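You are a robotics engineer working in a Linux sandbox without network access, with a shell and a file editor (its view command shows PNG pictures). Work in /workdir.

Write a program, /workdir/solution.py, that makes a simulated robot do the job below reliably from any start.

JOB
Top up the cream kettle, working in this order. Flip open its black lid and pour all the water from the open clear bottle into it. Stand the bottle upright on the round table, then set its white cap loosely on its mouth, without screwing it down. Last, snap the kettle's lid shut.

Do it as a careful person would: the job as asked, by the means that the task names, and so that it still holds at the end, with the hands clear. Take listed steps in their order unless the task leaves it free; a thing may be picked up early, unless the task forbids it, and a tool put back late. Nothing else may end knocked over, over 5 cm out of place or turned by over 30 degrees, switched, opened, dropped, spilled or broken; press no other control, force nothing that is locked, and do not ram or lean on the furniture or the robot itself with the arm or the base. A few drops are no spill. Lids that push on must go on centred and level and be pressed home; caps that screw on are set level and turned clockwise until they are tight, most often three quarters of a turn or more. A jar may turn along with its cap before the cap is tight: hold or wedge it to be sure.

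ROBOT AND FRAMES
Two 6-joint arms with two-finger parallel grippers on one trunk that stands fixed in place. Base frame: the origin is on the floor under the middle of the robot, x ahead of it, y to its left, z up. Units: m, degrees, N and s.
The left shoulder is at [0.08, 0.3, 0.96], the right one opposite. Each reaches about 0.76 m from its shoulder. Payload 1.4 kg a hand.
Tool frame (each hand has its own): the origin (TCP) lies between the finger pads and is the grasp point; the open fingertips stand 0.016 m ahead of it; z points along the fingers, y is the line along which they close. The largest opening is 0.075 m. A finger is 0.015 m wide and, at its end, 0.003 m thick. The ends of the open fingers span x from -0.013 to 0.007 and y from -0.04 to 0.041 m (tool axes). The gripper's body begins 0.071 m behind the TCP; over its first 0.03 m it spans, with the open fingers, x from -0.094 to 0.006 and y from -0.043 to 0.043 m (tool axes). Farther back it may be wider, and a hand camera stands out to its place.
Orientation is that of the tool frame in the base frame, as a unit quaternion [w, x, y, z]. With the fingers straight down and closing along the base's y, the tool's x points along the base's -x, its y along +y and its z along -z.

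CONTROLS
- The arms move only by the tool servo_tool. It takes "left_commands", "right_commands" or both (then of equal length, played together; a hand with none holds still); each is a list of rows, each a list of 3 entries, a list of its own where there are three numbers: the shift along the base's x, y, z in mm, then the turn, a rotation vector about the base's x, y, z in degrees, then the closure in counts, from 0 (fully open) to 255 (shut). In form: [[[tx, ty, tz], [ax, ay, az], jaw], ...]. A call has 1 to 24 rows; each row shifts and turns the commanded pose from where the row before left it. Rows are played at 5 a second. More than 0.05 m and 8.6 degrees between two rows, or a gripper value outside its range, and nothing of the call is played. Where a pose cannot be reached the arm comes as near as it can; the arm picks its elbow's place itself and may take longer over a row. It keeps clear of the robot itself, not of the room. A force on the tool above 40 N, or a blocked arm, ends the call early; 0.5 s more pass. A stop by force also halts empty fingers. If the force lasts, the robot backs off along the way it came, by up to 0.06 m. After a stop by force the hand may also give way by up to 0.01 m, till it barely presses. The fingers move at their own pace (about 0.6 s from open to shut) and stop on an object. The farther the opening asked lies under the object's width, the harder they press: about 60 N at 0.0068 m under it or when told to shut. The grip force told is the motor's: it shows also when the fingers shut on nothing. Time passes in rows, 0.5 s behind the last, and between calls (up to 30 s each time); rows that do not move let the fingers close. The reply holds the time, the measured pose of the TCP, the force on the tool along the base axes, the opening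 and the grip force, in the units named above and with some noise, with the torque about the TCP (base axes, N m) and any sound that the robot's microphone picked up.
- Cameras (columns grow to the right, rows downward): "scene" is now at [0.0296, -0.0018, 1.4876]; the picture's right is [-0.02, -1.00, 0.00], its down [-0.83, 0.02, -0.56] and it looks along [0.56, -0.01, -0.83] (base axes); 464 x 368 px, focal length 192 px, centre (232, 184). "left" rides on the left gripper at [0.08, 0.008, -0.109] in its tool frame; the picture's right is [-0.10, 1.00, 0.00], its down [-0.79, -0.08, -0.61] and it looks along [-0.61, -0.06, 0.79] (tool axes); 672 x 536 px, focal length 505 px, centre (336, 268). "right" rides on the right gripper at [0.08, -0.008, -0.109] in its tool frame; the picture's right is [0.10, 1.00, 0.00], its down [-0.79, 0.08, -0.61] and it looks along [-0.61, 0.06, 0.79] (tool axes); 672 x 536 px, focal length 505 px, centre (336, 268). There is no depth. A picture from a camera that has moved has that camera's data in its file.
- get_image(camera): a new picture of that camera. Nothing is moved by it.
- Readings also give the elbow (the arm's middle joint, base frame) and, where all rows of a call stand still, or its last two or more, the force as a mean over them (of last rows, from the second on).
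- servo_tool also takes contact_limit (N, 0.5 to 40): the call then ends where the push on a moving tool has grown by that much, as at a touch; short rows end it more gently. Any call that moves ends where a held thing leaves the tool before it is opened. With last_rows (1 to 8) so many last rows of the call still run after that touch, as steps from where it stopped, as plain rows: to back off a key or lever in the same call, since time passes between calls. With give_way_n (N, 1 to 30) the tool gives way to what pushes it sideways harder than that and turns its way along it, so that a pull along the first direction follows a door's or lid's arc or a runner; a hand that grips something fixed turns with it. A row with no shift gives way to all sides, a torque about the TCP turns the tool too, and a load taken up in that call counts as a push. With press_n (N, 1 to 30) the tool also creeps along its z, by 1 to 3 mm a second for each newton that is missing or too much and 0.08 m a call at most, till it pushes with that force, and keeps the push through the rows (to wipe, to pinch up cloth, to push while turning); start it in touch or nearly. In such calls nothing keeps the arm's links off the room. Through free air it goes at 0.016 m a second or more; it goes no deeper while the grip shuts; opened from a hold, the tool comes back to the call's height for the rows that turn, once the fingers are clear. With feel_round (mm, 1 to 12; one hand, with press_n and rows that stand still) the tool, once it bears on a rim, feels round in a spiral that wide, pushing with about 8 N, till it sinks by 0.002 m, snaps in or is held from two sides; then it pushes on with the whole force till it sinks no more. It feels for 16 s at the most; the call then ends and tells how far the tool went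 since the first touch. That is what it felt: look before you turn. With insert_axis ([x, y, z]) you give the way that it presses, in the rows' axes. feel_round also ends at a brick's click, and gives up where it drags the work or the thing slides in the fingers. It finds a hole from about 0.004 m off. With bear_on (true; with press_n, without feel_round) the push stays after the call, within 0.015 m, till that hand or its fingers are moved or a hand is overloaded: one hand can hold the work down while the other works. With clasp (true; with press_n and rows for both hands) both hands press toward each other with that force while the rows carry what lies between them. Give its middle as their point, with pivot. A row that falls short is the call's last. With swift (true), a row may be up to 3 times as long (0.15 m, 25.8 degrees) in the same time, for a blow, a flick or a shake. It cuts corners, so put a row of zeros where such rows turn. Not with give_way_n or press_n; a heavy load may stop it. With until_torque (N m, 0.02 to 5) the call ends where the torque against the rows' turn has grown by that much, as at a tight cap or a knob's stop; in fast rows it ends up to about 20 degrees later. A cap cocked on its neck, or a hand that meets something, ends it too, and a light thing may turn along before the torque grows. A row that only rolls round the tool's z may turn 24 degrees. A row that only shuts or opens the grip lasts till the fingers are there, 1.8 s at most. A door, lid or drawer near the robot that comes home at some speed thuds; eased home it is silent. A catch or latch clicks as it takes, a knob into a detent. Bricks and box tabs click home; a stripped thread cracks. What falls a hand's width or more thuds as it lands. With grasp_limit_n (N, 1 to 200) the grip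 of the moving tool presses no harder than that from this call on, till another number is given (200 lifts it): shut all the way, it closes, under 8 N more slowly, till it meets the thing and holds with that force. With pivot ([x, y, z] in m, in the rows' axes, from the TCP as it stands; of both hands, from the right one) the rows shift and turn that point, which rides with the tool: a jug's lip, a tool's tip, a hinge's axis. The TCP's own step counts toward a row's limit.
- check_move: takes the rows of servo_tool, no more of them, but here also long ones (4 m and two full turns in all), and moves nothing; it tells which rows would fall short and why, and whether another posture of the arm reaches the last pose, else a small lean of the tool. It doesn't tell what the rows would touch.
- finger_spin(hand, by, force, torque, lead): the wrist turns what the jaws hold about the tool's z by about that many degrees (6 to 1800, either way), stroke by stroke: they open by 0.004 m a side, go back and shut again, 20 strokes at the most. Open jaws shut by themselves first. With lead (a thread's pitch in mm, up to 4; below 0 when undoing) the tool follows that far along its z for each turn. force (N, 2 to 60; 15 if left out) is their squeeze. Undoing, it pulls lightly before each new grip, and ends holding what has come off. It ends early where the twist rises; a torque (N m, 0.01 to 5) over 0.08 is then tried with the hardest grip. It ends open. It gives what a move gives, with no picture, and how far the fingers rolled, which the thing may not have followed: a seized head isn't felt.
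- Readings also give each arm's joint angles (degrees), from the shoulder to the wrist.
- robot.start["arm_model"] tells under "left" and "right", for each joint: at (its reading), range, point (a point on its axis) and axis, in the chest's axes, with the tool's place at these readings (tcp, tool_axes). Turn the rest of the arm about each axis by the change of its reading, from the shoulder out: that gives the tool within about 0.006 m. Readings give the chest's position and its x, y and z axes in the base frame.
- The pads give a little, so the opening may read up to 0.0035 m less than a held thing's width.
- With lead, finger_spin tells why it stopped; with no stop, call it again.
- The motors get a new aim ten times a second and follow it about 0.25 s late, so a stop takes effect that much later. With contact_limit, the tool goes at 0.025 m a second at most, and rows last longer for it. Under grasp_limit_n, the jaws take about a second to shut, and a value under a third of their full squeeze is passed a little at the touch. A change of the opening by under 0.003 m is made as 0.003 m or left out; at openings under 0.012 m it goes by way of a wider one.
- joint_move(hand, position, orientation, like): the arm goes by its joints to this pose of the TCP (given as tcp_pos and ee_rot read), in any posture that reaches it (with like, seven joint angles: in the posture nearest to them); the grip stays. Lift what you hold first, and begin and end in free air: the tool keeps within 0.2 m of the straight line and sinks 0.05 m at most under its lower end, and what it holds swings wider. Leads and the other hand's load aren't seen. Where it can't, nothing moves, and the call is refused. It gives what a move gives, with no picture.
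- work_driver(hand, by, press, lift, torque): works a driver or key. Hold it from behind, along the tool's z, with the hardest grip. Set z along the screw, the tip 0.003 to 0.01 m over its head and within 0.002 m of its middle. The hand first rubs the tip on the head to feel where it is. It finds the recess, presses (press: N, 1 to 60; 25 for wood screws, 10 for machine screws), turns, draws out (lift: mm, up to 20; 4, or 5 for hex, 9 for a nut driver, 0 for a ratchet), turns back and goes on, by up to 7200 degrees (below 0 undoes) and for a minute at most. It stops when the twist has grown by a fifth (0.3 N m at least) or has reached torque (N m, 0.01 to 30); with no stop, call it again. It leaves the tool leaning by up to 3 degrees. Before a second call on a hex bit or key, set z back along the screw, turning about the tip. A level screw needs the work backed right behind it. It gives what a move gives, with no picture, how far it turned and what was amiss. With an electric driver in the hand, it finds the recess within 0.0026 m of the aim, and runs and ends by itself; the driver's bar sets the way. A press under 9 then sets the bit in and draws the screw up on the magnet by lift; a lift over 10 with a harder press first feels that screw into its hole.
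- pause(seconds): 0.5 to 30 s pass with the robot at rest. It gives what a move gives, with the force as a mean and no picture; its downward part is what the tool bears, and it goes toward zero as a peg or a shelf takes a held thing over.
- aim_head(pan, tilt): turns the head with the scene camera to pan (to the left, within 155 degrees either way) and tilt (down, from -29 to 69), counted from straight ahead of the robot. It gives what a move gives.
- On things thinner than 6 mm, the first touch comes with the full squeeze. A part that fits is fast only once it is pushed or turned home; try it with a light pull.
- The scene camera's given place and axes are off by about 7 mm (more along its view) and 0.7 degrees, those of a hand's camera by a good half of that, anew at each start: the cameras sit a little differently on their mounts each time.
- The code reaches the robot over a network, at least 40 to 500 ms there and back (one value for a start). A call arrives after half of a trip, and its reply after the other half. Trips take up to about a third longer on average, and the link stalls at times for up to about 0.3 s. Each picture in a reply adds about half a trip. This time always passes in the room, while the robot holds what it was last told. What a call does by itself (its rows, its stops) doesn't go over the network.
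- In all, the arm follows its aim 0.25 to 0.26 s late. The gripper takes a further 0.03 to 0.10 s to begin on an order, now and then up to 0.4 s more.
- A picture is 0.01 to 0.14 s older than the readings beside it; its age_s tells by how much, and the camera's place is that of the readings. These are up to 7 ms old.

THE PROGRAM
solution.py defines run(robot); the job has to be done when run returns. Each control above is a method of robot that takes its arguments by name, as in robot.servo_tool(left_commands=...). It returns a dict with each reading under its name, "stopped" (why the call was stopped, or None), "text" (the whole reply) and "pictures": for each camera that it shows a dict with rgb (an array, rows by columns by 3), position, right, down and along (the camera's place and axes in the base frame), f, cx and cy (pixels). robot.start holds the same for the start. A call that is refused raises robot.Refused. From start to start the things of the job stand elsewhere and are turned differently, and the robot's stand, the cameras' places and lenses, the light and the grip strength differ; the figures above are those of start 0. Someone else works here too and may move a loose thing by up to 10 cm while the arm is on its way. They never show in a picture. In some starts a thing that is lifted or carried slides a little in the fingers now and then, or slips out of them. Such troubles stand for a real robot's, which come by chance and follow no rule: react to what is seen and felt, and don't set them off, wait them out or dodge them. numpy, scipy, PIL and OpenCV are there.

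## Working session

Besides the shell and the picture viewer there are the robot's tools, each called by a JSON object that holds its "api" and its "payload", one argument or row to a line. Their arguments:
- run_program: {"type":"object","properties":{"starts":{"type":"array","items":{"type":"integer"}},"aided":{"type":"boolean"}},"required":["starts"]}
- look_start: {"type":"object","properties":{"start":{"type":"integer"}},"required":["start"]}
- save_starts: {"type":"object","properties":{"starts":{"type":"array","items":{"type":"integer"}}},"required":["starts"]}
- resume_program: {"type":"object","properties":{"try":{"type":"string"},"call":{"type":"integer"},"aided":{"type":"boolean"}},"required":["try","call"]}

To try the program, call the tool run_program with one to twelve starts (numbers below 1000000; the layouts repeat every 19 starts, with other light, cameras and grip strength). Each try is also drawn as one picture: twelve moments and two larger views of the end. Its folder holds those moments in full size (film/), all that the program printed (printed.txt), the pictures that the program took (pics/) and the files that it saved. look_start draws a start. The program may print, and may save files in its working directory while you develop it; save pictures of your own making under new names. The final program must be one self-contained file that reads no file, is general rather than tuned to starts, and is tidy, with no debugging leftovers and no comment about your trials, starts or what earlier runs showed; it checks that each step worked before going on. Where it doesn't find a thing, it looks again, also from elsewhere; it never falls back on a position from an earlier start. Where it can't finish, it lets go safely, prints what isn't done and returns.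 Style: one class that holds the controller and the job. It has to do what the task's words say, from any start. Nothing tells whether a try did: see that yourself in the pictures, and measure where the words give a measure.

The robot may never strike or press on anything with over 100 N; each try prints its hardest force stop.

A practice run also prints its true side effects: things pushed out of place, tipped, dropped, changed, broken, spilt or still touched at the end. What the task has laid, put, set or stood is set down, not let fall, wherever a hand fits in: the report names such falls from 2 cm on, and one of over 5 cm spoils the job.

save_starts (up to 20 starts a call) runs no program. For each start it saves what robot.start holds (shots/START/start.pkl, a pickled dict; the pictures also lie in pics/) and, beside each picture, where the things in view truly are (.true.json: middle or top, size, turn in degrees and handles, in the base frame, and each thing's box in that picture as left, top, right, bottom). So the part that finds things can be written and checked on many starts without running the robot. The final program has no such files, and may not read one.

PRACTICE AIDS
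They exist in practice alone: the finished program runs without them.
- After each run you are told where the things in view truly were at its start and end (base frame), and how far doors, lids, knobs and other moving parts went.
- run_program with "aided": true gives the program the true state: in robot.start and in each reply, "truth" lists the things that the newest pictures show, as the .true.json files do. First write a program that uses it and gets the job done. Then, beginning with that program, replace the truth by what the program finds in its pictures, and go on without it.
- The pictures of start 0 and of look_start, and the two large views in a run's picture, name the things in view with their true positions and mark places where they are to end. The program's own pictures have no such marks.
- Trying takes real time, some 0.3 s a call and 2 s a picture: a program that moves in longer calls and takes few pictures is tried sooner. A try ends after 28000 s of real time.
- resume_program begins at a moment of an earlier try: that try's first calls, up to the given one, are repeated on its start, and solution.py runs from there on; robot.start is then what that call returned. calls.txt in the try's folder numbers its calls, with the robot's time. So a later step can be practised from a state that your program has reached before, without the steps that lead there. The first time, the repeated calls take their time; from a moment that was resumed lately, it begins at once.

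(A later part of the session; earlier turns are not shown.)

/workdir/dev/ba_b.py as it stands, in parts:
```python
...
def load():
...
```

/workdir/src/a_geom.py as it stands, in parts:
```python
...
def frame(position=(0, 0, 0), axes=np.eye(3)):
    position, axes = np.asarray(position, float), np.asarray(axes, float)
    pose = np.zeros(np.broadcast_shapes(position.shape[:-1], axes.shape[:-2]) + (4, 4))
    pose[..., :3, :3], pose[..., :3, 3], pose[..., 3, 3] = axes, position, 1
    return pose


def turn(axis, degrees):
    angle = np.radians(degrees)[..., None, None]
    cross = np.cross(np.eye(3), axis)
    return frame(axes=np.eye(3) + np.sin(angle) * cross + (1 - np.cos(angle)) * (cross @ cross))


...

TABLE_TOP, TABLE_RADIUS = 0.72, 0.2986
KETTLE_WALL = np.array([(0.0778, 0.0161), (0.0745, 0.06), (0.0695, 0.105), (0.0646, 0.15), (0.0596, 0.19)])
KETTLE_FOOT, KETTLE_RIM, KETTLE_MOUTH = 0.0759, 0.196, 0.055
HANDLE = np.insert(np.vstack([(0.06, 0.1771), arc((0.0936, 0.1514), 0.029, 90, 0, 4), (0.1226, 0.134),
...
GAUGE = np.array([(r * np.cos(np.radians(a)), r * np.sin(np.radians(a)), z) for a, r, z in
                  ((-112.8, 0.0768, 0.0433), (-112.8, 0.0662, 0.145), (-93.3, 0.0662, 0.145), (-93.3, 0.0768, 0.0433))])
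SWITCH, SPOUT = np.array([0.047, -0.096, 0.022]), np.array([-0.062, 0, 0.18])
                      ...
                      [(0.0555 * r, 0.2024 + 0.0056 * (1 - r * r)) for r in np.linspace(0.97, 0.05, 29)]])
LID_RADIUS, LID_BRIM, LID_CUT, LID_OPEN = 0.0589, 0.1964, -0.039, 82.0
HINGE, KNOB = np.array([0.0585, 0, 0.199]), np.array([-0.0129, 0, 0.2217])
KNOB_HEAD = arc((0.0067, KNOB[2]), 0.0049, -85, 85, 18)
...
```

```bash
cd /workdir && cat src/b_est.py && cat dev/t1.py && cat solution.py
```

```text
class Failure(Exception):
    """A step of the job that cannot be done."""


BLOCKS = ["scene", "table", "kettle", "lid", "bottle", "cap"] + [
    hand + part for hand in SIDE for part in ("_joints", "_slack", "_mount")]
SLOT = {name: slice(6 * i, 6 * i + 6) for i, name in enumerate(BLOCKS)}
SIZE = 6 * len(BLOCKS)
SLACK = (2.0, 2.0, 2.0, 0.3, 0.3, 0.3)


def variances(spread):
    """The covariance of a pose with these standard deviations in mm and degrees."""
    return np.diag(np.r_[np.array(spread[:3]) / 1000, np.radians(spread[3:])] ** 2)


class KettleJob:
    def __init__(self, robot):
        self.robot = robot
        self.state = robot.start
        self.command = {hand: self.reading(hand) for hand in SIDE}
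        self.jaw = {hand: 0 for hand in SIDE}
        self.holder = {"bottle": None, "cap": None}
        self.known = []
        self.mean = {name: np.zeros(6) if name.endswith("_joints") else np.eye(4) for name in BLOCKS}
        self.cov = np.zeros((SIZE, SIZE))
        self.doubt("scene", (4, 4, 7, 0.5, 0.5, 0.5))
        self.given = {"scene": read_picture("scene", robot.start["pictures"]["scene"]).pose}
        for hand in SIDE:
            self.given[hand] = inv(self.reading(hand)) @ read_picture(hand, robot.start["pictures"][hand]).pose
            self.doubt(hand + "_slack", SLACK)
            self.doubt(hand + "_mount", (2.5, 2.5, 5, 0.25, 0.25, 0.25))
            self.cov[SLOT[hand + "_joints"], SLOT[hand + "_joints"]] = np.diag(
                np.radians([0.7, 1.4, 1.7, 2.7, 1.7, 3.0]) ** 2)

    # ------------------------------------------------------------ the model of the scene

    def reading(self, hand):
        w, x, y, z = self.state[hand + "_ee_rot"]
        return frame(self.state[hand + "_tcp_pos"], Rotation.from_quat([x, y, z, w]).as_matrix())

    def joints(self, hand):
        pan, shoulder, _, elbow, pitch, yaw, roll = self.state[hand + "_joint angles"]
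        return np.array([-SIDE[hand] * pan, shoulder, elbow, pitch, SIDE[hand] * (yaw - 90), -SIDE[hand] * roll])

    def true_joints(self, hand):
        return self.joints(hand) + np.degrees(self.mean[hand + "_joints"])

    def shifted(self, change):
        return {name: value + change[SLOT[name]] if name.endswith("_joints") else value @ twist(change[SLOT[name]])
                for name, value in self.mean.items()}

    def frames(self, change=None):
        """The estimated poses of the tools, cameras and things, after a change of the estimate."""
        mean = self.mean if change is None else self.shifted(change)
        poses = {"scene_camera": self.given["scene"] @ mean["scene"], "table": mean["table"], "kettle": mean["kettle"]}
        poses["lid"] = poses["knob"] = mean["kettle"] @ frame(HINGE) @ mean["lid"] @ frame(-HINGE)
        for hand in SIDE:
            read, true = forward(hand, self.joints(hand) + np.degrees([np.zeros(6), mean[hand + "_joints"]]))
            poses[hand] = true @ inv(read) @ self.reading(hand) @ mean[hand + "_slack"]
            poses[hand + "_camera"] = poses[hand] @ self.given[hand] @ mean[hand + "_mount"]
        for name, hand in self.holder.items():
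            poses[name] = poses[hand] @ mean[name] if hand else mean[name]
        return poses

    def pose(self, name):
        return self.frames()[name]

    def lid_angle(self):
        return np.degrees(untwist(self.mean["lid"])[4])

    def doubt(self, name, spread):
        self.cov[SLOT[name], SLOT[name]] += variances(spread)

    def put(self, name, pose, spread):
        """Start a thing's estimate afresh."""
        self.mean[name] = pose
        self.cov[SLOT[name], :] = self.cov[:, SLOT[name]] = 0
        self.doubt(name, spread)
        if name not in self.known:
            self.known.append(name)

    def stand(self, name, pose, spread):
        """Start afresh with a thing that stands upright on the table."""
        upright = frame([*pose[:2, 3], TABLE_TOP]) @ turn(Z, bearing(pose[:2, 0]))
        self.put(name, upright, (spread, spread, 0, 0, 0, spread if name == "kettle" else 0))

    def loosen(self, hand, kept):
        """Keep only a share of what is known about the arm's play, which changes as it moves."""
        slot = SLOT[hand + "_slack"]
        self.mean[hand + "_slack"] = twist(kept * untwist(self.mean[hand + "_slack"]))
        self.cov[slot, :] *= kept
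        self.cov[:, slot] *= kept
        self.cov[slot, slot] += (1 - kept ** 2) * variances(SLACK)

    # ------------------------------------------------------------ matching the model with a picture

    def cover(self, view):
        """Mark the pixels that the robot itself fills."""
        poses, covered = self.frames(), np.zeros(view.free.shape, np.uint8)
        to_camera = inv(poses[view.camera + "_camera"])
        if view.camera == "scene":
            for hand in SIDE:
                centres, radii = arm_balls(hand, self.true_joints(hand), hand_balls(self.state[hand + "_width"]))
                centres = apply(to_camera, centres)
                for pixel, size in zip(project(view, centres), view.f * radii / np.maximum(centres[:, 2], 0.05)):
                    cv2.circle(covered, tuple(np.clip(pixel, -9999, 9999).astype(int).tolist()), int(size + 2), 1, -1)
        else:
            half = self.state[view.camera + "_width"] / 2
            finger = np.vstack([FINGER, [(0.006, 0.03, -0.055), (0.006, 0.03, -0.07), (0.006, 0, -0.07)]])
            body = grid((-0.09, 0.006), (-0.06, 0.06), (-0.064, -0.09)).T
            for corners in (finger + half * Y, (finger + half * Y) * [1, -1, 1], body):
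                pixels = project(view, apply(to_camera @ poses[view.camera], corners))
                cv2.fillConvexPoly(covered, cv2.convexHull(pixels.astype(np.int32)), 1)
            covered = cv2.dilate(covered, np.ones((13, 13), np.uint8))
        view.free = covered == 0

    def hidden(self, view, poses, points, blockers):
        """Which points the things, or the arm opposite the camera, hide from it."""
        eye, hidden = poses[view.camera + "_camera"][:3, 3], np.zeros(len(points), bool)
        length, sight = norm(eye - points, axis=1), unit(eye - points)
        for name in blockers:
            middle, size = EXTENT[name]
            nearest = ((apply(poses[name], middle) - points) * sight).sum(1)
            first, last = np.clip(nearest - size, 0.002, length), np.clip(nearest + size, 0.002, length)
            steps = first[:, None] + (last - first)[:, None] * np.linspace(0, 1, 24) ** 1.3
            rays = apply(inv(poses[name]), points[:, None] + sight[:, None] * steps[..., None])
            hidden |= (distance_to(name, rays) < -0.0003).any(1)
        if view.camera in SIDE:
            hand = OTHER[view.camera]
            centres, radii = arm_balls(hand, self.true_joints(hand), hand_balls(self.state[hand + "_width"]))
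            offsets = centres - points[:, None]
            nearest = np.clip((offsets * sight[:, None]).sum(-1), 0, length[:, None])
            hidden |= (norm(offsets - nearest[..., None] * sight[:, None], axis=-1) < radii + 0.002).any(1)
        return hidden

    def marks(self, view, poses, names, blockers=None, clipped=True):
        """The outline points of the named things that the camera should see."""
        if blockers is None:
            blockers = [name for name in self.known if name in ("kettle", "lid", "cap")]
        camera, parts = poses[view.camera + "_camera"], []
        for name in names:
            to_camera = inv(camera) @ poses[name]
            for (points, normals, valid), dark in outlines(name, inv(to_camera)[:3, 3]):
                seen = apply(to_camera, points)
                pixels = project(view, seen)
                valid = valid & (seen[:, 2] > 0.03)
                if clipped:
                    valid &= (pixels > 3).all(1) & (pixels < np.array(view.free.shape[::-1]) - 4).all(1)
                    if name not in SIDE:
                        valid[valid] = view.free[tuple(pixels[valid].astype(int).T[::-1])]
                kept = np.flatnonzero(valid)
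                kept = kept[np.unique(pixels[kept] // (4 * view.grain) @ [1, 10000], return_index=True)[1]]
                parts.append((np.full(len(kept), name), apply(poses[name], points[kept]),
                              normals[kept] @ poses[name][:3, :3].T, pixels[kept], np.full(len(kept), dark)))
        owners, points, normals, pixels, dark = (np.concatenate(part) for part in zip(*parts))
        shown = np.isin(owners, list(SIDE)) | ~self.hidden(view, poses, points + 0.001 * normals, blockers)
        return SimpleNamespace(names=owners[shown], points=points[shown], across=normals[shown], pixels=pixels[shown],
                               normals=unit((normals[shown] @ camera[:3, :3])[:, :2]), dark=dark[shown])

    def sensitivities(self, view, names):
        """How each thing moves in the camera's frame (shift and turn) with each estimated value."""
        def seen(change):
            poses = self.frames(change)
            return inv(poses[view.camera + "_camera"]) @ np.array([poses[name] for name in names])

        rates, back = np.zeros((len(names), 6, SIZE)), inv(seen(None))
        for i in np.flatnonzero(np.diag(self.cov) > 0):
            rates[..., i] = untwist(seen(np.eye(SIZE)[i] * 1e-5) @ back) / 1e-5
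        return dict(zip(names, rates))

    @staticmethod
    def pixel_rates(view, poses, marks, rates):
        points = apply(inv(poses[view.camera + "_camera"]), marks.points)
        rates = np.array([rates[name] for name in marks.names])
        motion = rates[:, :3] + np.cross(rates[:, 3:], points[..., None], axis=1)
        return (motion[:, :2] - (points[:, :2] / points[:, 2:])[..., None] * motion[:, 2:]) * (
            view.f / points[:, 2, None, None])

    def rough_fit(self, view, names, rates):
        """The change of the estimate, drawn from its doubt, under which the outlines agree best."""
        poses = self.frames()
        marks = self.marks(view, poses, names)
        if len(marks.names) < 10:
            return np.zeros(SIZE)
        values, vectors = np.linalg.eigh(self.cov)
        root = vectors * np.sqrt(np.maximum(values, 0))
        moves = self.pixel_rates(view, poses, marks, rates) @ root
        _, sizes, modes = np.linalg.svd((moves * marks.normals[..., None]).sum(1), full_matrices=False)
        sizes = sizes / np.sqrt(len(moves)) / view.grain
        modes, sizes = modes[sizes > 0.4][:12], sizes[sizes > 0.4][:12]
        if not len(modes):
            return np.zeros(SIZE)
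        moves, random = (moves @ modes.T).astype(np.float32), np.random.default_rng(0)
        tries = random.normal(size=(int(np.clip(300 * sizes[0], 500, 6000)), len(modes))) * 1.3
        tries[0] = 0
        for blur, keep in ((5, 60), (4, 40), (3, 30), (2.5, 20), (2, 10), (1.5, 1)):
            field = edge_field(view, blur * view.grain, masked=names[0] not in SIDE)
            pixels = marks.pixels + np.einsum("pik,tk->tpi", moves, tries.astype(np.float32), optimize=True)
            score = agreement(field, pixels, marks.normals, marks.dark).mean(1) * blur - 0.004 * (tries ** 2).sum(1)
            best = tries[np.argsort(-score)[:keep]]
            tries = np.repeat(best, 900 // keep, 0)
            tries = np.vstack([best, tries + random.normal(size=tries.shape) * np.minimum(0.5 * blur / sizes, 0.6)])
        return root @ modes.T @ best[0]

    def fit(self, view, names, rough=True):
        """Fit the estimate to a picture, without keeping the result yet."""
        rates = self.sensitivities(view, names)
        change = self.rough_fit(view, names, rates) if rough else np.zeros(SIZE)
        information = np.zeros((SIZE, SIZE))
        for reach in np.array([7, 5, 4, 3, 3]) * (1 + view.grain) / 2:
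            poses = self.frames(change)
            marks = self.marks(view, poses, names)
            if not len(marks.names):
                break
            offsets, strengths = nearest_edges(view, marks, reach)
            slopes = (self.pixel_rates(view, poses, marks, rates) * marks.normals[..., None]).sum(1)
            weights = strengths / (1 + (offsets / (0.35 * reach)) ** 2) ** 2
            for name in names:
                own = marks.names == name
                weights[own] *= min(1, 40 / max(own.sum(), 1))
            information = slopes.T @ (slopes * weights[:, None])
            change = self.cov @ np.linalg.solve(np.eye(SIZE) + information @ self.cov,
                                                slopes.T @ (weights * (offsets + slopes @ change)))
        marks = self.marks(view, self.frames(change), names)
        counts = {name: int((marks.names == name).sum()) for name in names}
        scores = dict.fromkeys(names, 0.0)
        if len(marks.names):
            agree = agreement(edge_field(view, 0.7 * view.grain, False), marks.pixels[None], marks.normals, marks.dark)[0]
            scores = {name: agree[marks.names == name].sum() / max(counts[name], 1) for name in names}
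        return SimpleNamespace(change=change, information=information, counts=counts, scores=scores)

    def keep(self, fitted):
        self.mean = self.shifted(fitted.change)
        cov = self.cov @ inv(np.eye(SIZE) + fitted.information @ self.cov)
        self.cov = (cov + cov.T) / 2

    def scan(self, view, name, around, radius, count=3):
        """The likeliest places for a thing that stands within the radius of a point."""
        poses, step = self.frames(), 0.004 if name in ("bottle", "cap") else 0.007
        camera = poses[view.camera + "_camera"]
        places = grid(*[np.arange(-radius, radius, step)] * 2, [0]).T
        places = places[norm(places, axis=1) < radius] + [*around[:2], TABLE_TOP]
        if name != "table":
            places = places[norm(places - poses["table"][:3, 3], axis=1) < TABLE_RADIUS]
        for other, size in (("kettle", KETTLE_FOOT), ("bottle", BOTTLE_RADIUS)):
            if other in self.known and other != name and not self.holder.get(other) and name != "kettle":
                places = places[norm(places - poses[other][:3, 3], axis=1) > size + 0.02]
        middles = apply(inv(camera), places + (EXTENT[name][0][2] if name in EXTENT else 0) * Z)
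        places = places[(middles[:, 2] > 0.08) & (np.abs(project(view, middles) / view.centre - 1) < 1.1).all(1)]
        if not len(places):
            return []
        stands = frame(places) @ turn(Z, bearing(camera[:3, 3] - places))
        typical = stands[norm(places - places.mean(0), axis=1).argmin()]
        names = [name, "lid"] if name == "kettle" else [name]
        field, found = edge_field(view, 2.2 * view.grain + 0.2), []
        for yaw in range(0, 360, 15) if name == "kettle" else [0]:
            poses[name] = typical @ turn(Z, yaw)
            if name == "kettle":
                poses["lid"] = poses[name] @ lid_turn(self.lid_angle())
            marks = self.marks(view, poses, names, [n for n in names if n in ("kettle", "lid", "cap")], False)
            some = slice(None, None, len(marks.dark) // 120 + 1)
            moved = (inv(camera) @ stands @ inv(typical)).astype(np.float32)
            normals = unit((marks.across[some] @ np.swapaxes(moved[:, :3, :3], 1, 2))[..., :2])
            pixels = project(view, apply(moved, marks.points[some]))
            found.append((agreement(field, pixels, normals, marks.dark[some]).mean(1), np.full(len(places), yaw)))
        scores, yaws = (np.concatenate(part) for part in zip(*found))
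        places, best = np.tile(np.arange(len(places)), len(found)), []
        while len(best) < count and scores.max() > 0:
            i = scores.argmax()
            best.append(stands[places[i]] @ turn(Z, yaws[i]))
            near = norm(stands[places, :3, 3] - best[-1][:3, 3], axis=1) < 0.025
            scores[near & (np.abs((yaws - yaws[i] + 180) % 360 - 180) < 40)] = 0
        return best

    def search(self, view, name, around, radius):
        """Scan a picture for a thing and fit each likely place; the best comes first."""
        before, results = (dict(self.mean), self.cov.copy(), list(self.known)), []
        names = [name, "lid"] if name == "kettle" else [name]
        for place in self.scan(view, name, around, radius):
            self.cov[:] = 0
            self.stand(name, place, 6)
            self.known += [n for n in names if n not in self.known]
            fitted = self.fit(view, names, rough=False)
            count = sum(fitted.counts.values())
            score = sum(fitted.scores[n] * fitted.counts[n] for n in names) / max(count, 40)
            results.append((score, self.frames(fitted.change)[name]))
            self.mean, self.cov, self.known = dict(before[0]), before[1].copy(), list(before[2])
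        return sorted(results, key=lambda result: -result[0])
import sys,pickle,json,time
exec(open('/workdir/src/a_geom.py').read()+open('/workdir/src/b_est.py').read())
np.set_printoptions(precision=3,suppress=True,linewidth=160)
def truth_of(tr):
    T={t['name']:t for t in tr};o={'table':frame(T['second bistro table top']['top'])}
    o['kettle']=frame(T['kettle lid']['centre'][:2]+[.72])@turn(Z,T['kettle']['yaw'])
    for k,n in (('bottle','berry squeeze bottle'),('cap','berry squeeze bottle cap')):
        if n in T:o[k]=frame(T[n]['centre'][:2]+[.72])
    return o
def overlay(job,view,rgb,names,k=1):
    m=job.marks(view,job.frames(),names);im=rgb.copy();im[~view.free]=im[~view.free]*.8+[0,0,40];im=cv2.resize(im,None,fx=k,fy=k,interpolation=cv2.INTER_CUBIC)
    for u,d in zip(m.pixels,m.dark): cv2.circle(im,tuple(int(round((x+.5)*k-.5)) for x in u),1,(255,0,0) if d else (0,0,255),-1)
    return im
def save(ims,out,cols,k=1.):
    ims=list(ims)+[ims[0]*0]*(-len(ims)%cols);W=np.vstack([np.hstack(ims[i:i+cols]) for i in range(0,len(ims),cols)]);cv2.imwrite(out,cv2.resize(W[...,::-1],None,fx=k,fy=k,interpolation=cv2.INTER_AREA))
if __name__=='__main__':
  for s in map(int,sys.argv[1:]):
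    st=pickle.load(open(f'/workdir/shots/{s}/start.pkl','rb'));tr=truth_of(json.load(open(f'/workdir/shots/{s}/pics/000_scene.true.json'))['things'])
    job=KettleJob(SimpleNamespace(start=st));v=read_picture('scene',st['pictures']['scene']);job.cover(v);t=time.time();out=f'{s:3d}'
    for name in ('table','kettle','bottle','cap'):
        res=job.search(v,name,(0.6,0) if name=='table' else job.mean['table'][:3,3],0.3)
        e=[(r[1][:2,3]-tr[name][:2,3])*1000 for r in res]
        out+=f' | {name} '+' '.join(f'{r[0]:.2f}'+('*' if norm(x)<25 and (name!='kettle' or apart(r[1],tr[name])[1]<15) else '') for r,x in zip(res,e))+f' e {e[0].round()}'+(f' {apart(res[0][1],tr[name])[1]:.0f}d' if name=='kettle' else '')
        job.stand(name,res[0][1],15)
        if name=='kettle': job.put('lid',np.eye(4),[0]*6)
    print(out,f'{time.time()-t:.1f}s')
import numpy as np
from scipy.spatial.transform import Rotation as Rot
np.set_printoptions(precision=4,suppress=True,linewidth=160)
SIDE={'left':1.0,'right':-1.0}
L1=0.264; L2=np.hypot(0.245,0.06); A2=np.arctan2(0.06,0.245); L3=0.074; L4=0.1664; OFF=0.044
def rot(axis,deg):
    a=np.asarray(axis,float); return Rot.from_rotvec(a/np.linalg.norm(a)*np.radians(deg)).as_matrix()
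X,Y,Z=np.eye(3)
R0=np.array([[0,0,1.],[0,1,0],[-1,0,0]])
def tool(yaw,pitch,roll=0.):
    return rot(Z,yaw)@rot(Y,pitch)@rot(X,roll)@R0
def quat2R(q): return Rot.from_quat([q[1],q[2],q[3],q[0]]).as_matrix()
def R2quat(R):
    q=Rot.from_matrix(R).as_quat(); return [float(q[3]),float(q[0]),float(q[1]),float(q[2])]
# own joint convention: yaw(+left), shoulder, elbow, pitch, wyaw(+left), roll(+about z tool)
def fk(h,q):
    b=np.array([0.06,0.3*SIDE[h],0.96]);R=rot(Z,q[0]);s=b+R@[0.02,0,0]
    R=R@rot(Y,q[1]);e=s+R@[0,0,L1]
    R=R@rot(Y,q[2]-90);w=e+R@[0.245,0,0.06]
    R=R@rot(Y,q[3]);W=w+R@[L3,0,0]
    R=R@rot(Z,q[4])@rot(X,q[5])@R0
    return W+R@[OFF,0,L4],R,(s,e,w,W)
def from_reading(h,a):
    s=SIDE[h]; return np.array([-s*a[0],a[1],a[3],a[4],s*(a[5]-90),-s*a[6]])
def lims(h):
    s=SIDE[h]; y=sorted([148*s,-173*s])
    return np.array([y,[-88,118],[2,175],[-88,88],[-88,88],[-118,118]],float)
def ik(h,p,R):
    p=np.asarray(p,float);R=np.asarray(R,float)
    W=p-L4*R[...,2]-OFF*R[...,0]-np.array([0.06,0.3*SIDE[h],0.96])
    q0=np.arctan2(W[...,1],W[...,0]);c,s=np.cos(q0),np.sin(q0)
    def loc(v): return c*v[...,0]+s*v[...,1],-s*v[...,0]+c*v[...,1],v[...,2]
    zx,zy,zz=loc(R[...,2]);xx,xy,xz=loc(R[...,0]);yx,yy,yz=loc(R[...,1])
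    P=np.arctan2(-zz,zx);q4=np.arcsin(np.clip(zy,-1,1))
    ux,uz=np.sin(P),np.cos(P)
    q5=np.arctan2(yx*ux+yz*uz,-(xx*ux+xz*uz))
    r=np.hypot(W[...,0],W[...,1])-0.02-L3*np.cos(P);z=W[...,2]+L3*np.sin(P)
    d=np.hypot(r,z);ce=(d*d-L1*L1-L2*L2)/(2*L1*L2);e=np.arccos(np.clip(ce,-1,1))
    q1=np.arctan2(r,z)-np.arctan2(L2*np.sin(e),L1+L2*np.cos(e))
    q2=e+A2;q3=P-q1-(q2-np.pi/2);q3=(q3+np.pi)%(2*np.pi)-np.pi
    q=np.degrees(np.stack([q0,q1,q2,q3,q4,q5],-1));L=lims(h)
    m=np.minimum(q-L[:,0],L[:,1]-q).min(-1)
    m=np.minimum(m,(L1+L2-d)*1000)
    return q,m
import pickle,os,time
class Ex:
    def __init__(s,robot):
        s.r=robot;s.last=robot.start;s.n=0;s.verbose=False;s.log=[]
        s.cmd={h:(np.array(s.last[h+'_tcp_pos']),quat2R(s.last[h+'_ee_rot'])) for h in SIDE}
        s.jaw={h:0 for h in SIDE}
    def pose(s,h): return np.array(s.last[h+'_tcp_pos']),quat2R(s.last[h+'_ee_rot'])
    def play(s,h,poses,jaw=None,**kw):
        if jaw is not None: s.jaw[h]=jaw
        rows=[];p0,R0_=s.cmd[h]
        for p,R in poses:
            rows.append([((p-p0)*1000).tolist(),np.degrees(Rot.from_matrix(R@R0_.T).as_rotvec()).tolist(),s.jaw[h]]);p0,R0_=p,R
        for i in range(0,len(rows),24):
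            s.last=s.r.servo_tool(**{h+'_commands':rows[i:i+24]},**kw)
            if s.last['stopped']: print('STOP',s.last['stopped']);s.cmd[h]=s.pose(h);return False
        s.cmd[h]=(p0,R0_);s.verbose and s.rep(h);return True
    def rep(s,h):
        p,R=s.pose(h);pc,Rc=s.cmd[h]
        print(h,'t',s.last['clock'],'p',p,'err mm',(p-pc)*1000,'deg',np.degrees(Rot.from_matrix(R@Rc.T).as_rotvec()),'F',s.last[h+'_ft_force'],'w',s.last[h+'_width'],s.last[h+'_grip_force'])
    def line(s,h,p,R=None,step=0.03,deg=6,**kw):
        p0,Ra=s.cmd[h];p=np.array(p,float);R=Ra if R is None else R
        v=Rot.from_matrix(R@Ra.T).as_rotvec();n=max(1,int(np.ceil(max(np.linalg.norm(p-p0)/step,np.degrees(np.linalg.norm(v))/deg))))
        return s.play(h,[(p0+(p-p0)*t,Rot.from_rotvec(v*t).as_matrix()@Ra) for t in np.arange(1,n+1)/n],**kw)
    def snap(s,cam,tag=''):
        r=s.r.get_image(camera=cam);d=dict(s.last);d.update(r)
        s.log.append((tag,cam,d));return d
    def save(s): pickle.dump(s.log,open('log.pkl','wb'))
def aim(h,target,yaw,pitch,dist,roll=0,row=200):
    R=tool(yaw,pitch,roll);c=np.array([0.08,0.008*SIDE[h],-0.109])
    al=np.array([-0.61,-0.06*SIDE[h],0.79]);dn=np.array([-0.79,-0.08*SIDE[h],-0.61])
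    v=al+dn*(row-268)/505;v/=np.linalg.norm(v)
    return np.array(target)-R@(c+v*dist),R
def hand_points(w):
    pts=[]
    for s in (-1,1):
        for x,y,z in [(0,0,.014),(-.01,0,.01),(.003,.004,-.02),(-.03,.004,-.02),(.005,.012,-.055),(-.05,.012,-.045),(-.09,.01,-.06),(-.09,.03,-.07),(-.045,.032,-.065),(.005,.03,-.07)]:
            pts.append((x,s*(w/2+y),z))
    for x in (-.09,-.044,.005):
        for y in (-.05,0,.05): pts+= [(x,y,-.075),(x,y,-.1)]
    for z in (-.12,-.16,-.2):
        for a in range(6): pts.append((-.044+.035*np.cos(a),.035*np.sin(a),z))
    for x in (.03,.06,.1):
        for y in (-.02,.02): pts+=[(x,y,-.108),(x,y,-.138)]
    return np.array(pts)
def clearance(h,q,T):
    p,R,(s,e,w,W)=fk(h,q);P=np.vstack([p+hand_points(.075)@R.T]+[[a+(b-a)*t+d for t in (0,.33,.66,1) for d in np.vstack([np.eye(3),-np.eye(3)])*.045] for a,b in ((e,w),(w,W))])
    def cyl(c,r,z): return np.maximum(np.hypot(P[:,0]-c[0],P[:,1]-c[1])-r,P[:,2]-z).min()
    return min(cyl(T['second bistro table top']['top'],.31,.72),cyl(T['kettle lid']['centre'],.085,.95),cyl(T['kettle']['handles'][0],.03,.92),cyl(T['berry squeeze bottle']['centre'],.032,.9),cyl(T['berry squeeze bottle cap']['centre'],.03,.77))
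def jgo(e,h,q1):
    q0=ik(h,*e.cmd[h])[0]
    qs=q0+(q1-q0)*np.linspace(0,1,200)[:,None];out=[];p0,Ra=e.cmd[h];prev=None
    for q in qs:
        p,R,_=fk(h,q)
        if np.linalg.norm(p-p0)>.035 or np.degrees(Rot.from_matrix(R@Ra.T).magnitude())>7: out.append((p,R));p0,Ra=p,R
    return e.play(h,out+[(p,R)]*2)
def run(robot):
    e=Ex(robot);T={t['name']:t for t in robot.start['truth']};rng=np.random.default_rng(int(robot.start['pictures']['scene']['f']*10))
    e.log.append(('start','scene',robot.start))
    K=np.array(T['kettle lid']['centre']);B=np.array(T['berry squeeze bottle']['centre']);C=np.array(T['berry squeeze bottle cap']['centre'])
    park={'left':np.array([15,-5,85,70,0,0.]),'right':np.array([-15,-5,85,70,0,0.])}
    for h in SIDE:
        e.line(h,e.cmd[h][0]+[-.03,.04*SIDE[h],0.1],tool(0,80));jgo(e,h,park[h])
    e.snap('scene')
    for h in SIDE:
        tg=[K,K,K-[0,0,.1],B+[0,0,.07],K,B,C,K-[0,0,.1]] if h=='left' else [K,B,B+[0,0,.07],C,C,K-[0,0,.1],B,C]
        for i in range(14):
            for tr in range(400):
                t=tg[i%8];base=np.degrees(np.arctan2(t[1]-.3*SIDE[h],t[0]-.06))
                p,R=aim(h,t,base+rng.uniform(-45,45),rng.uniform(30,88),rng.uniform(.19,.45),roll=rng.uniform(-1,1)**3*50,row=rng.uniform(100,240))
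                q,m=ik(h,p,R);q0=ik(h,*e.cmd[h])[0]
                if m<8 or clearance(h,q,T)<.035: continue
                if all(clearance(h,q0+(q-q0)*u,T)>.03 for u in np.linspace(0,1,15)): jgo(e,h,q);break
                if all(min(clearance(h,q0+(park[h]-q0)*u,T),clearance(h,q+(park[h]-q)*u,T))>.03 for u in np.linspace(0,1,15)): jgo(e,h,park[h]);jgo(e,h,q);break
            else: continue
            e.snap(h)
        q0=ik(h,*e.cmd[h])[0]
        if not all(clearance(h,q0+(park[h]-q0)*u,T)>.02 for u in np.linspace(0,1,15)):
            p,R=e.cmd[h];e.line(h,p+[-.04,0,.1])
        jgo(e,h,park[h])
    e.save()
```

View /workdir/start0/pics/000_scene.png

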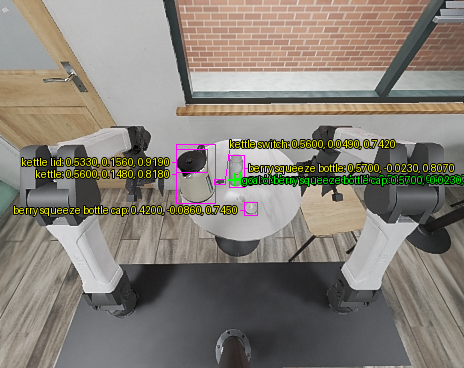

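```bash
cd /workdir && ls runs/005_start1 runs/005_start1/* | head -80; cat shots/0/pics/000_scene.true.json; cat dev/mos.py
```

```text
runs/005_start1/calls.txt
runs/005_start1/film.png
runs/005_start1/log.pkl
runs/005_start1/printed.txt
runs/005_start1/solution.py

runs/005_start1:
calls.txt
film
film.png
log.pkl
pics
printed.txt
solution.py

runs/005_start1/film:
00_0s.png
01_6s.png
02_18s.png
03_25s.png
04_40s.png
05_51s.png
06_66s.png
07_82s.png
08_93s.png
09_99s.png
10_110s.png
11_122s.png

runs/005_start1/pics:
000_left.json
000_left.png
000_right.json
000_right.png
000_scene.json
000_scene.png
006_scene.json
006_scene.png
008_left.json
008_left.png
011_left.json
011_left.png
015_left.json
015_left.png
019_left.json
019_left.png
021_left.json
021_left.png
023_left.json
023_left.png
026_left.json
026_left.png
030_left.json
030_left.png
032_left.json
032_left.png
035_left.json
035_left.png
039_left.json
039_left.png
041_left.json
041_left.png
045_left.json
045_left.png
049_left.json
049_left.png
053_right.json
053_right.png
056_right.json
056_right.png
058_right.json
058_right.png
061_right.json
061_right.png
063_right.json
063_right.png
067_right.json
067_right.png
070_right.json
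070_right.png
{"time_s": 0.0, "things": [{"name": "kettle lid", "centre": [0.533, 0.156, 0.919], "handles": [[0.518, 0.159, 0.942]], "moves": "turns", "axis": [0.25, 0.97, 0.0], "pivot": [0.59, 0.141, 0.919], "now": -0.0, "shut_open": [0.0, 82.0], "box": [176, 149, 207, 172]}, {"name": "berry squeeze bottle", "centre": [0.57, -0.023, 0.807], "size": [0.062, 0.062, 0.175], "yaw": -56.0, "tilt": 0, "foot_top_z": [0.72, 0.895], "box": [229, 155, 244, 187]}, {"name": "kettle", "centre": [0.56, 0.148, 0.818], "size": [0.219, 0.156, 0.196], "yaw": -14.0, "tilt": 0, "foot_top_z": [0.72, 0.916], "handles": [[0.651, 0.125, 0.833]], "box": [176, 144, 215, 203]}, {"name": "second bistro table top", "top": [0.58, -0.05, 0.72], "size": [0.404, 0.404], "yaw": 0.0}, {"name": "berry squeeze bottle cap", "centre": [0.42, -0.086, 0.745], "size": [0.055, 0.054, 0.05], "yaw": 0.0, "tilt": 0, "foot_top_z": [0.72, 0.77], "box": [244, 202, 257, 215]}, {"name": "kettle switch", "centre": [0.56, 0.049, 0.742], "handles": [[0.561, 0.044, 0.746]], "moves": "turns", "axis": [0.96, 0.27, 0.0], "pivot": [0.549, 0.086, 0.742], "now": -0.0, "shut_open": [0.0, 14.0], "box": [214, 179, 225, 184]}]}import sys,glob
from PIL import Image,ImageDraw
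def mosaic(files,out,cols=3,scale=1.0,flip=True):
    w,h=int(672*scale),int(536*scale);rows=(len(files)+cols-1)//cols
    W=Image.new('RGB',(cols*w,rows*h))
    for i,f in enumerate(files):
        im=Image.open(f).convert('RGB')
        if flip and 'scene' not in f and 'film' not in f: im=im.rotate(180)
        im=im.resize((w,h),Image.BICUBIC);ImageDraw.Draw(im).text((4,4),f.split('/')[-1] if len(set(x.split('/')[1] for x in files))==1 else f.split('/')[1]+' '+f.split('/')[-1],fill=(255,0,0))
        W.paste(im,((i%cols)*w,(i//cols)*h))
    W.save(out)
if __name__=='__main__':
    mosaic(sys.argv[4:],sys.argv[1],int(sys.argv[2]),float(sys.argv[3]))
```

```bash
cd /workdir && python3 dev/mos.py pics/m.png 3 0.75 runs/005_start1/pics/0{08,11,15,19,21}_left.png runs/005_start1/pics/0{53,56,58,61}_right.png
```

```text
(no output)
```

View /workdir/pics/m.png

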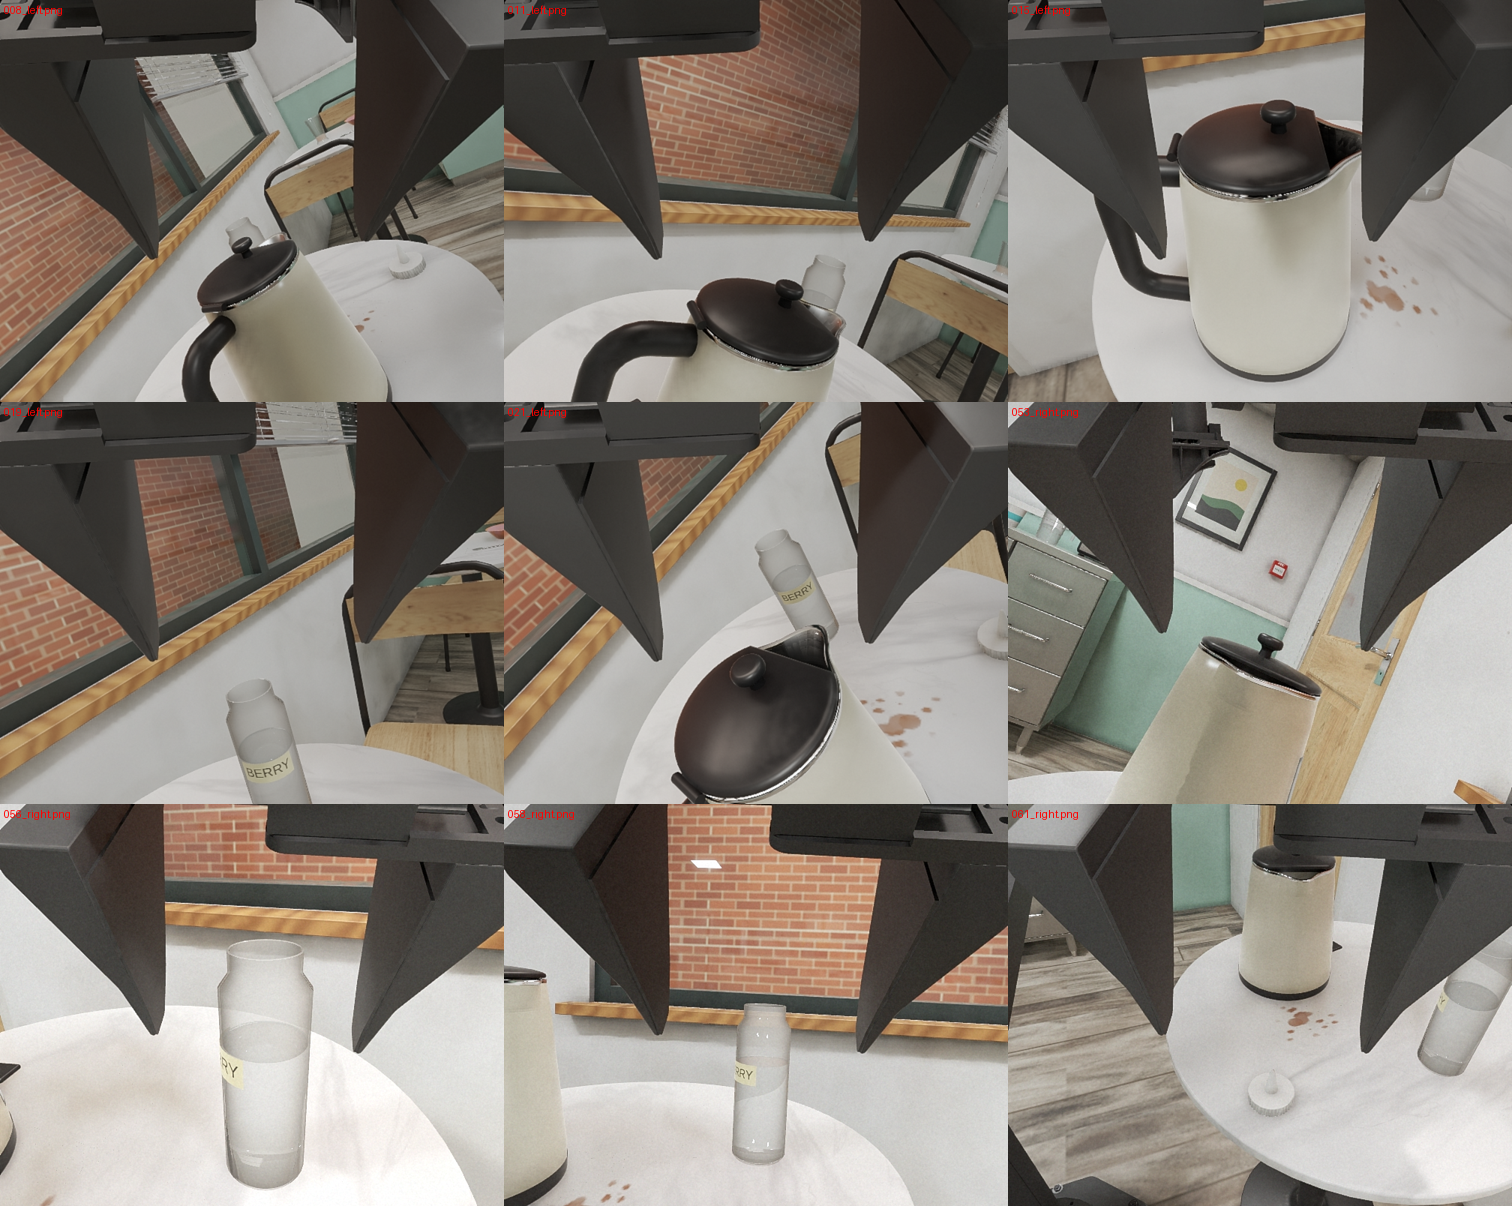

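```bash
cd /workdir && python3 - <<'EOF'
import re
s=open('src/a_geom.py').read()
s=s.replace("TABLE_TOP, TABLE_RADIUS = 0.72, 0.2986","TABLE_TOP, TABLE_RADIUS = 0.72, 0.2985")
s=s.replace("[(0.0778, 0.0161), (0.0745, 0.06), (0.0695, 0.105), (0.0646, 0.15), (0.0596, 0.19)]","[(0.078, 0.0164), (0.0749, 0.06), (0.0697, 0.105), (0.0647, 0.15), (0.0598, 0.19)]")
s=s.replace("KETTLE_MOUTH = 0.0759,","KETTLE_MOUTH = 0.0754,")
s=s.replace("((-112.8, 0.0768, 0.0433), (-112.8, 0.0662, 0.145), (-93.3, 0.0662, 0.145), (-93.3, 0.0768, 0.0433))","((-112, 0.0772, 0.0424), (-112, 0.0664, 0.1444), (-92.5, 0.0664, 0.1444), (-92.5, 0.0772, 0.0424))")
s=s.replace("0.0589, 0.1964, -0.039","0.059, 0.1963, -0.039")
s=s.replace("np.array([0.0585, 0, 0.199]), np.array([-0.0129, 0, 0.2217])","np.array([0.0615, 0, 0.199]), np.array([-0.013, 0, 0.2216])")
open('src/a_geom.py','w').write(s)
s=open('dev/t1.py').read()
s=s.replace("@turn(Z,T['kettle']['yaw'])","@turn(Z,T['kettle']['yaw'])@frame(-0.003*X)")
open('dev/t1.py','w').write(s)
EOF
sed -n 1,200p dev/ba_b.py | head -60; python3 - <<'EOF'
import pickle
L=pickle.load(open('/workdir/runs/005_start1/log.pkl','rb'))
print(len(L),[ (t,c) for t,c,d in L][:5]); print(L[3][2].keys()); print(L[3][2]['text'][:600])
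EOF
```

```text
from vis import *
import sys,os
def load():
    D=[]
    for f in sorted(glob.glob('../runs/005_start*/log.pkl')):
        L=pickle.load(open(f,'rb'));poses=truth_poses(L[0][2]['truth'])
        for i,(tag,cam,r) in enumerate(L):
            if cam=='scene': continue
            if r['pictures'][cam]['position'][0]<.19: continue
            D.append(NS(run=f.split('/')[2],i=i,cam=cam,r=r,poses=poses,T=None))
    return D
def mk(d):
    v=view(d.r['pictures'][d.cam]);handmask(v,d.cam,d.r[d.cam+'_width']);return v
def linearise(v,T,poses,g,reach,keys=()):
    cs=contours(v,T,poses,list(poses),g)
    if not cs: return None
    u=cat(cs,'u');n=cat(cs,'n');off,s=edges(v,u,n,cat(cs,'pol'),reach)
    Pc=apply(inv(T),np.vstack([apply(poses[c.name],c.P) for c in cs]))
    J=np.stack([((proj(v,apply(inv(twist(e*1e-5)),Pc))-u)*n).sum(1)/1e-5 for e in np.eye(6)],1)
    Jg=[]
    for k in keys:
        h=1e-2 if k in('gA','gW') else 1e-5
        g2=dict(g);g2[k]+=h;pp={nm:parts(nm,apply(inv(poses[nm]),T[:3,3]),g2) for nm in set(c.name for c in cs)}
        P2=np.vstack([apply(poses[c.name],pp[c.name][c.k][1][0][c.i]) for c in cs]);Jg.append(((proj(v,apply(inv(T),P2))-u)*n).sum(1)/h)
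    w=s/(1+(off/(reach*.3))**2)**2
    return cs,off,s,w,J,np.array(Jg).T
def logT(T): return np.r_[T[:3,3],Rot.from_matrix(T[:3,:3]).as_rotvec()]
PR=np.diag(1/np.array([.012]*3+[.06]*3)**2)*8
def refine(v,T,poses,g,sched=(14,10,8,6,4,4,3)):
    for reach in sched:
        o=linearise(v,T,poses,g,reach)
        if o is None: return T,None
        cs,off,s,w,J,_=o;T=T@twist(np.linalg.solve(J.T@(J*w[:,None])+PR,J.T@(w*off)-PR@logT(inv(v.T)@T)))
    return T,o
if __name__=='__main__':
    D=load();g=dict(G);keys=[k for k in g if k not in('lcut','wH')]
    good=[]
    for d,T in zip(D,pickle.load(open('ba.pkl','rb'))[1]):
        v=mk(d);d.T=T;o=linearise(v,T,d.poses,g,3)
        if o is not None and np.mean(abs(o[1])<1.5)>.7: good.append(d)
    D=good;print(len(D))
    for it,reach in enumerate((5,5,4,4,4,3,3,3,3,3)):
        H=np.diag([1/(3. if k in('gA','gW') else .002)**2 for k in keys])*3;b=np.zeros(len(keys));st={}
        for d in D:
            v=mk(d);d.T,o=refine(v,d.T,d.poses,g,(reach,))
            if o is None: continue
            cs,off,s,w,J,Jg=linearise(v,d.T,d.poses,g,reach,keys)
            A=J.T@(J*w[:,None])+PR;B=J.T@(Jg*w[:,None]);r=J.T@(w*off)-PR@logT(inv(v.T)@d.T)
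            H+=Jg.T@(Jg*w[:,None])-B.T@np.linalg.solve(A,B);b+=Jg.T@(w*off)-B.T@np.linalg.solve(A,r)
            j=0
            for c in cs: st.setdefault(c.name+'.'+c.lab,[]).append(np.c_[off,s][j:j+len(c.i)]);j+=len(c.i)
        for k,x in zip(keys,np.linalg.solve(H,b)): g[k]+=1.3*x
    print({k:round(float(x),4) for k,x in g.items()})
    for k,a in st.items():
        a=np.vstack(a);print(k,len(a),'med %.2f mad %.2f in1.5 %.2f str %.2f'%(np.median(a[:,0]),np.median(abs(a[:,0])),np.mean(abs(a[:,0])<1.5),np.median(a[:,1])))
    pickle.dump((g,[d.T for d in D]),open('ba2.pkl','wb'))
30 [('start', 'scene'), ('', 'scene'), ('', 'left'), ('', 'left'), ('', 'left')]
dict_keys(['stopped', 'text', 'clock', 'left_tcp_pos', 'left_ee_rot', 'left_ft_force', 'left_ft_torque', 'left_width', 'left_grip_force', 'left_joint angles', 'left_elbow', 'right_tcp_pos', 'right_ee_rot', 'right_ft_force', 'right_ft_torque', 'right_width', 'right_grip_force', 'right_joint angles', 'right_elbow', "left joints allow a turn about the tool's z of", 'chest position', 'chest axes', 'head pan, tilt', 'truth', 'pictures', 'taken'])
taken
```

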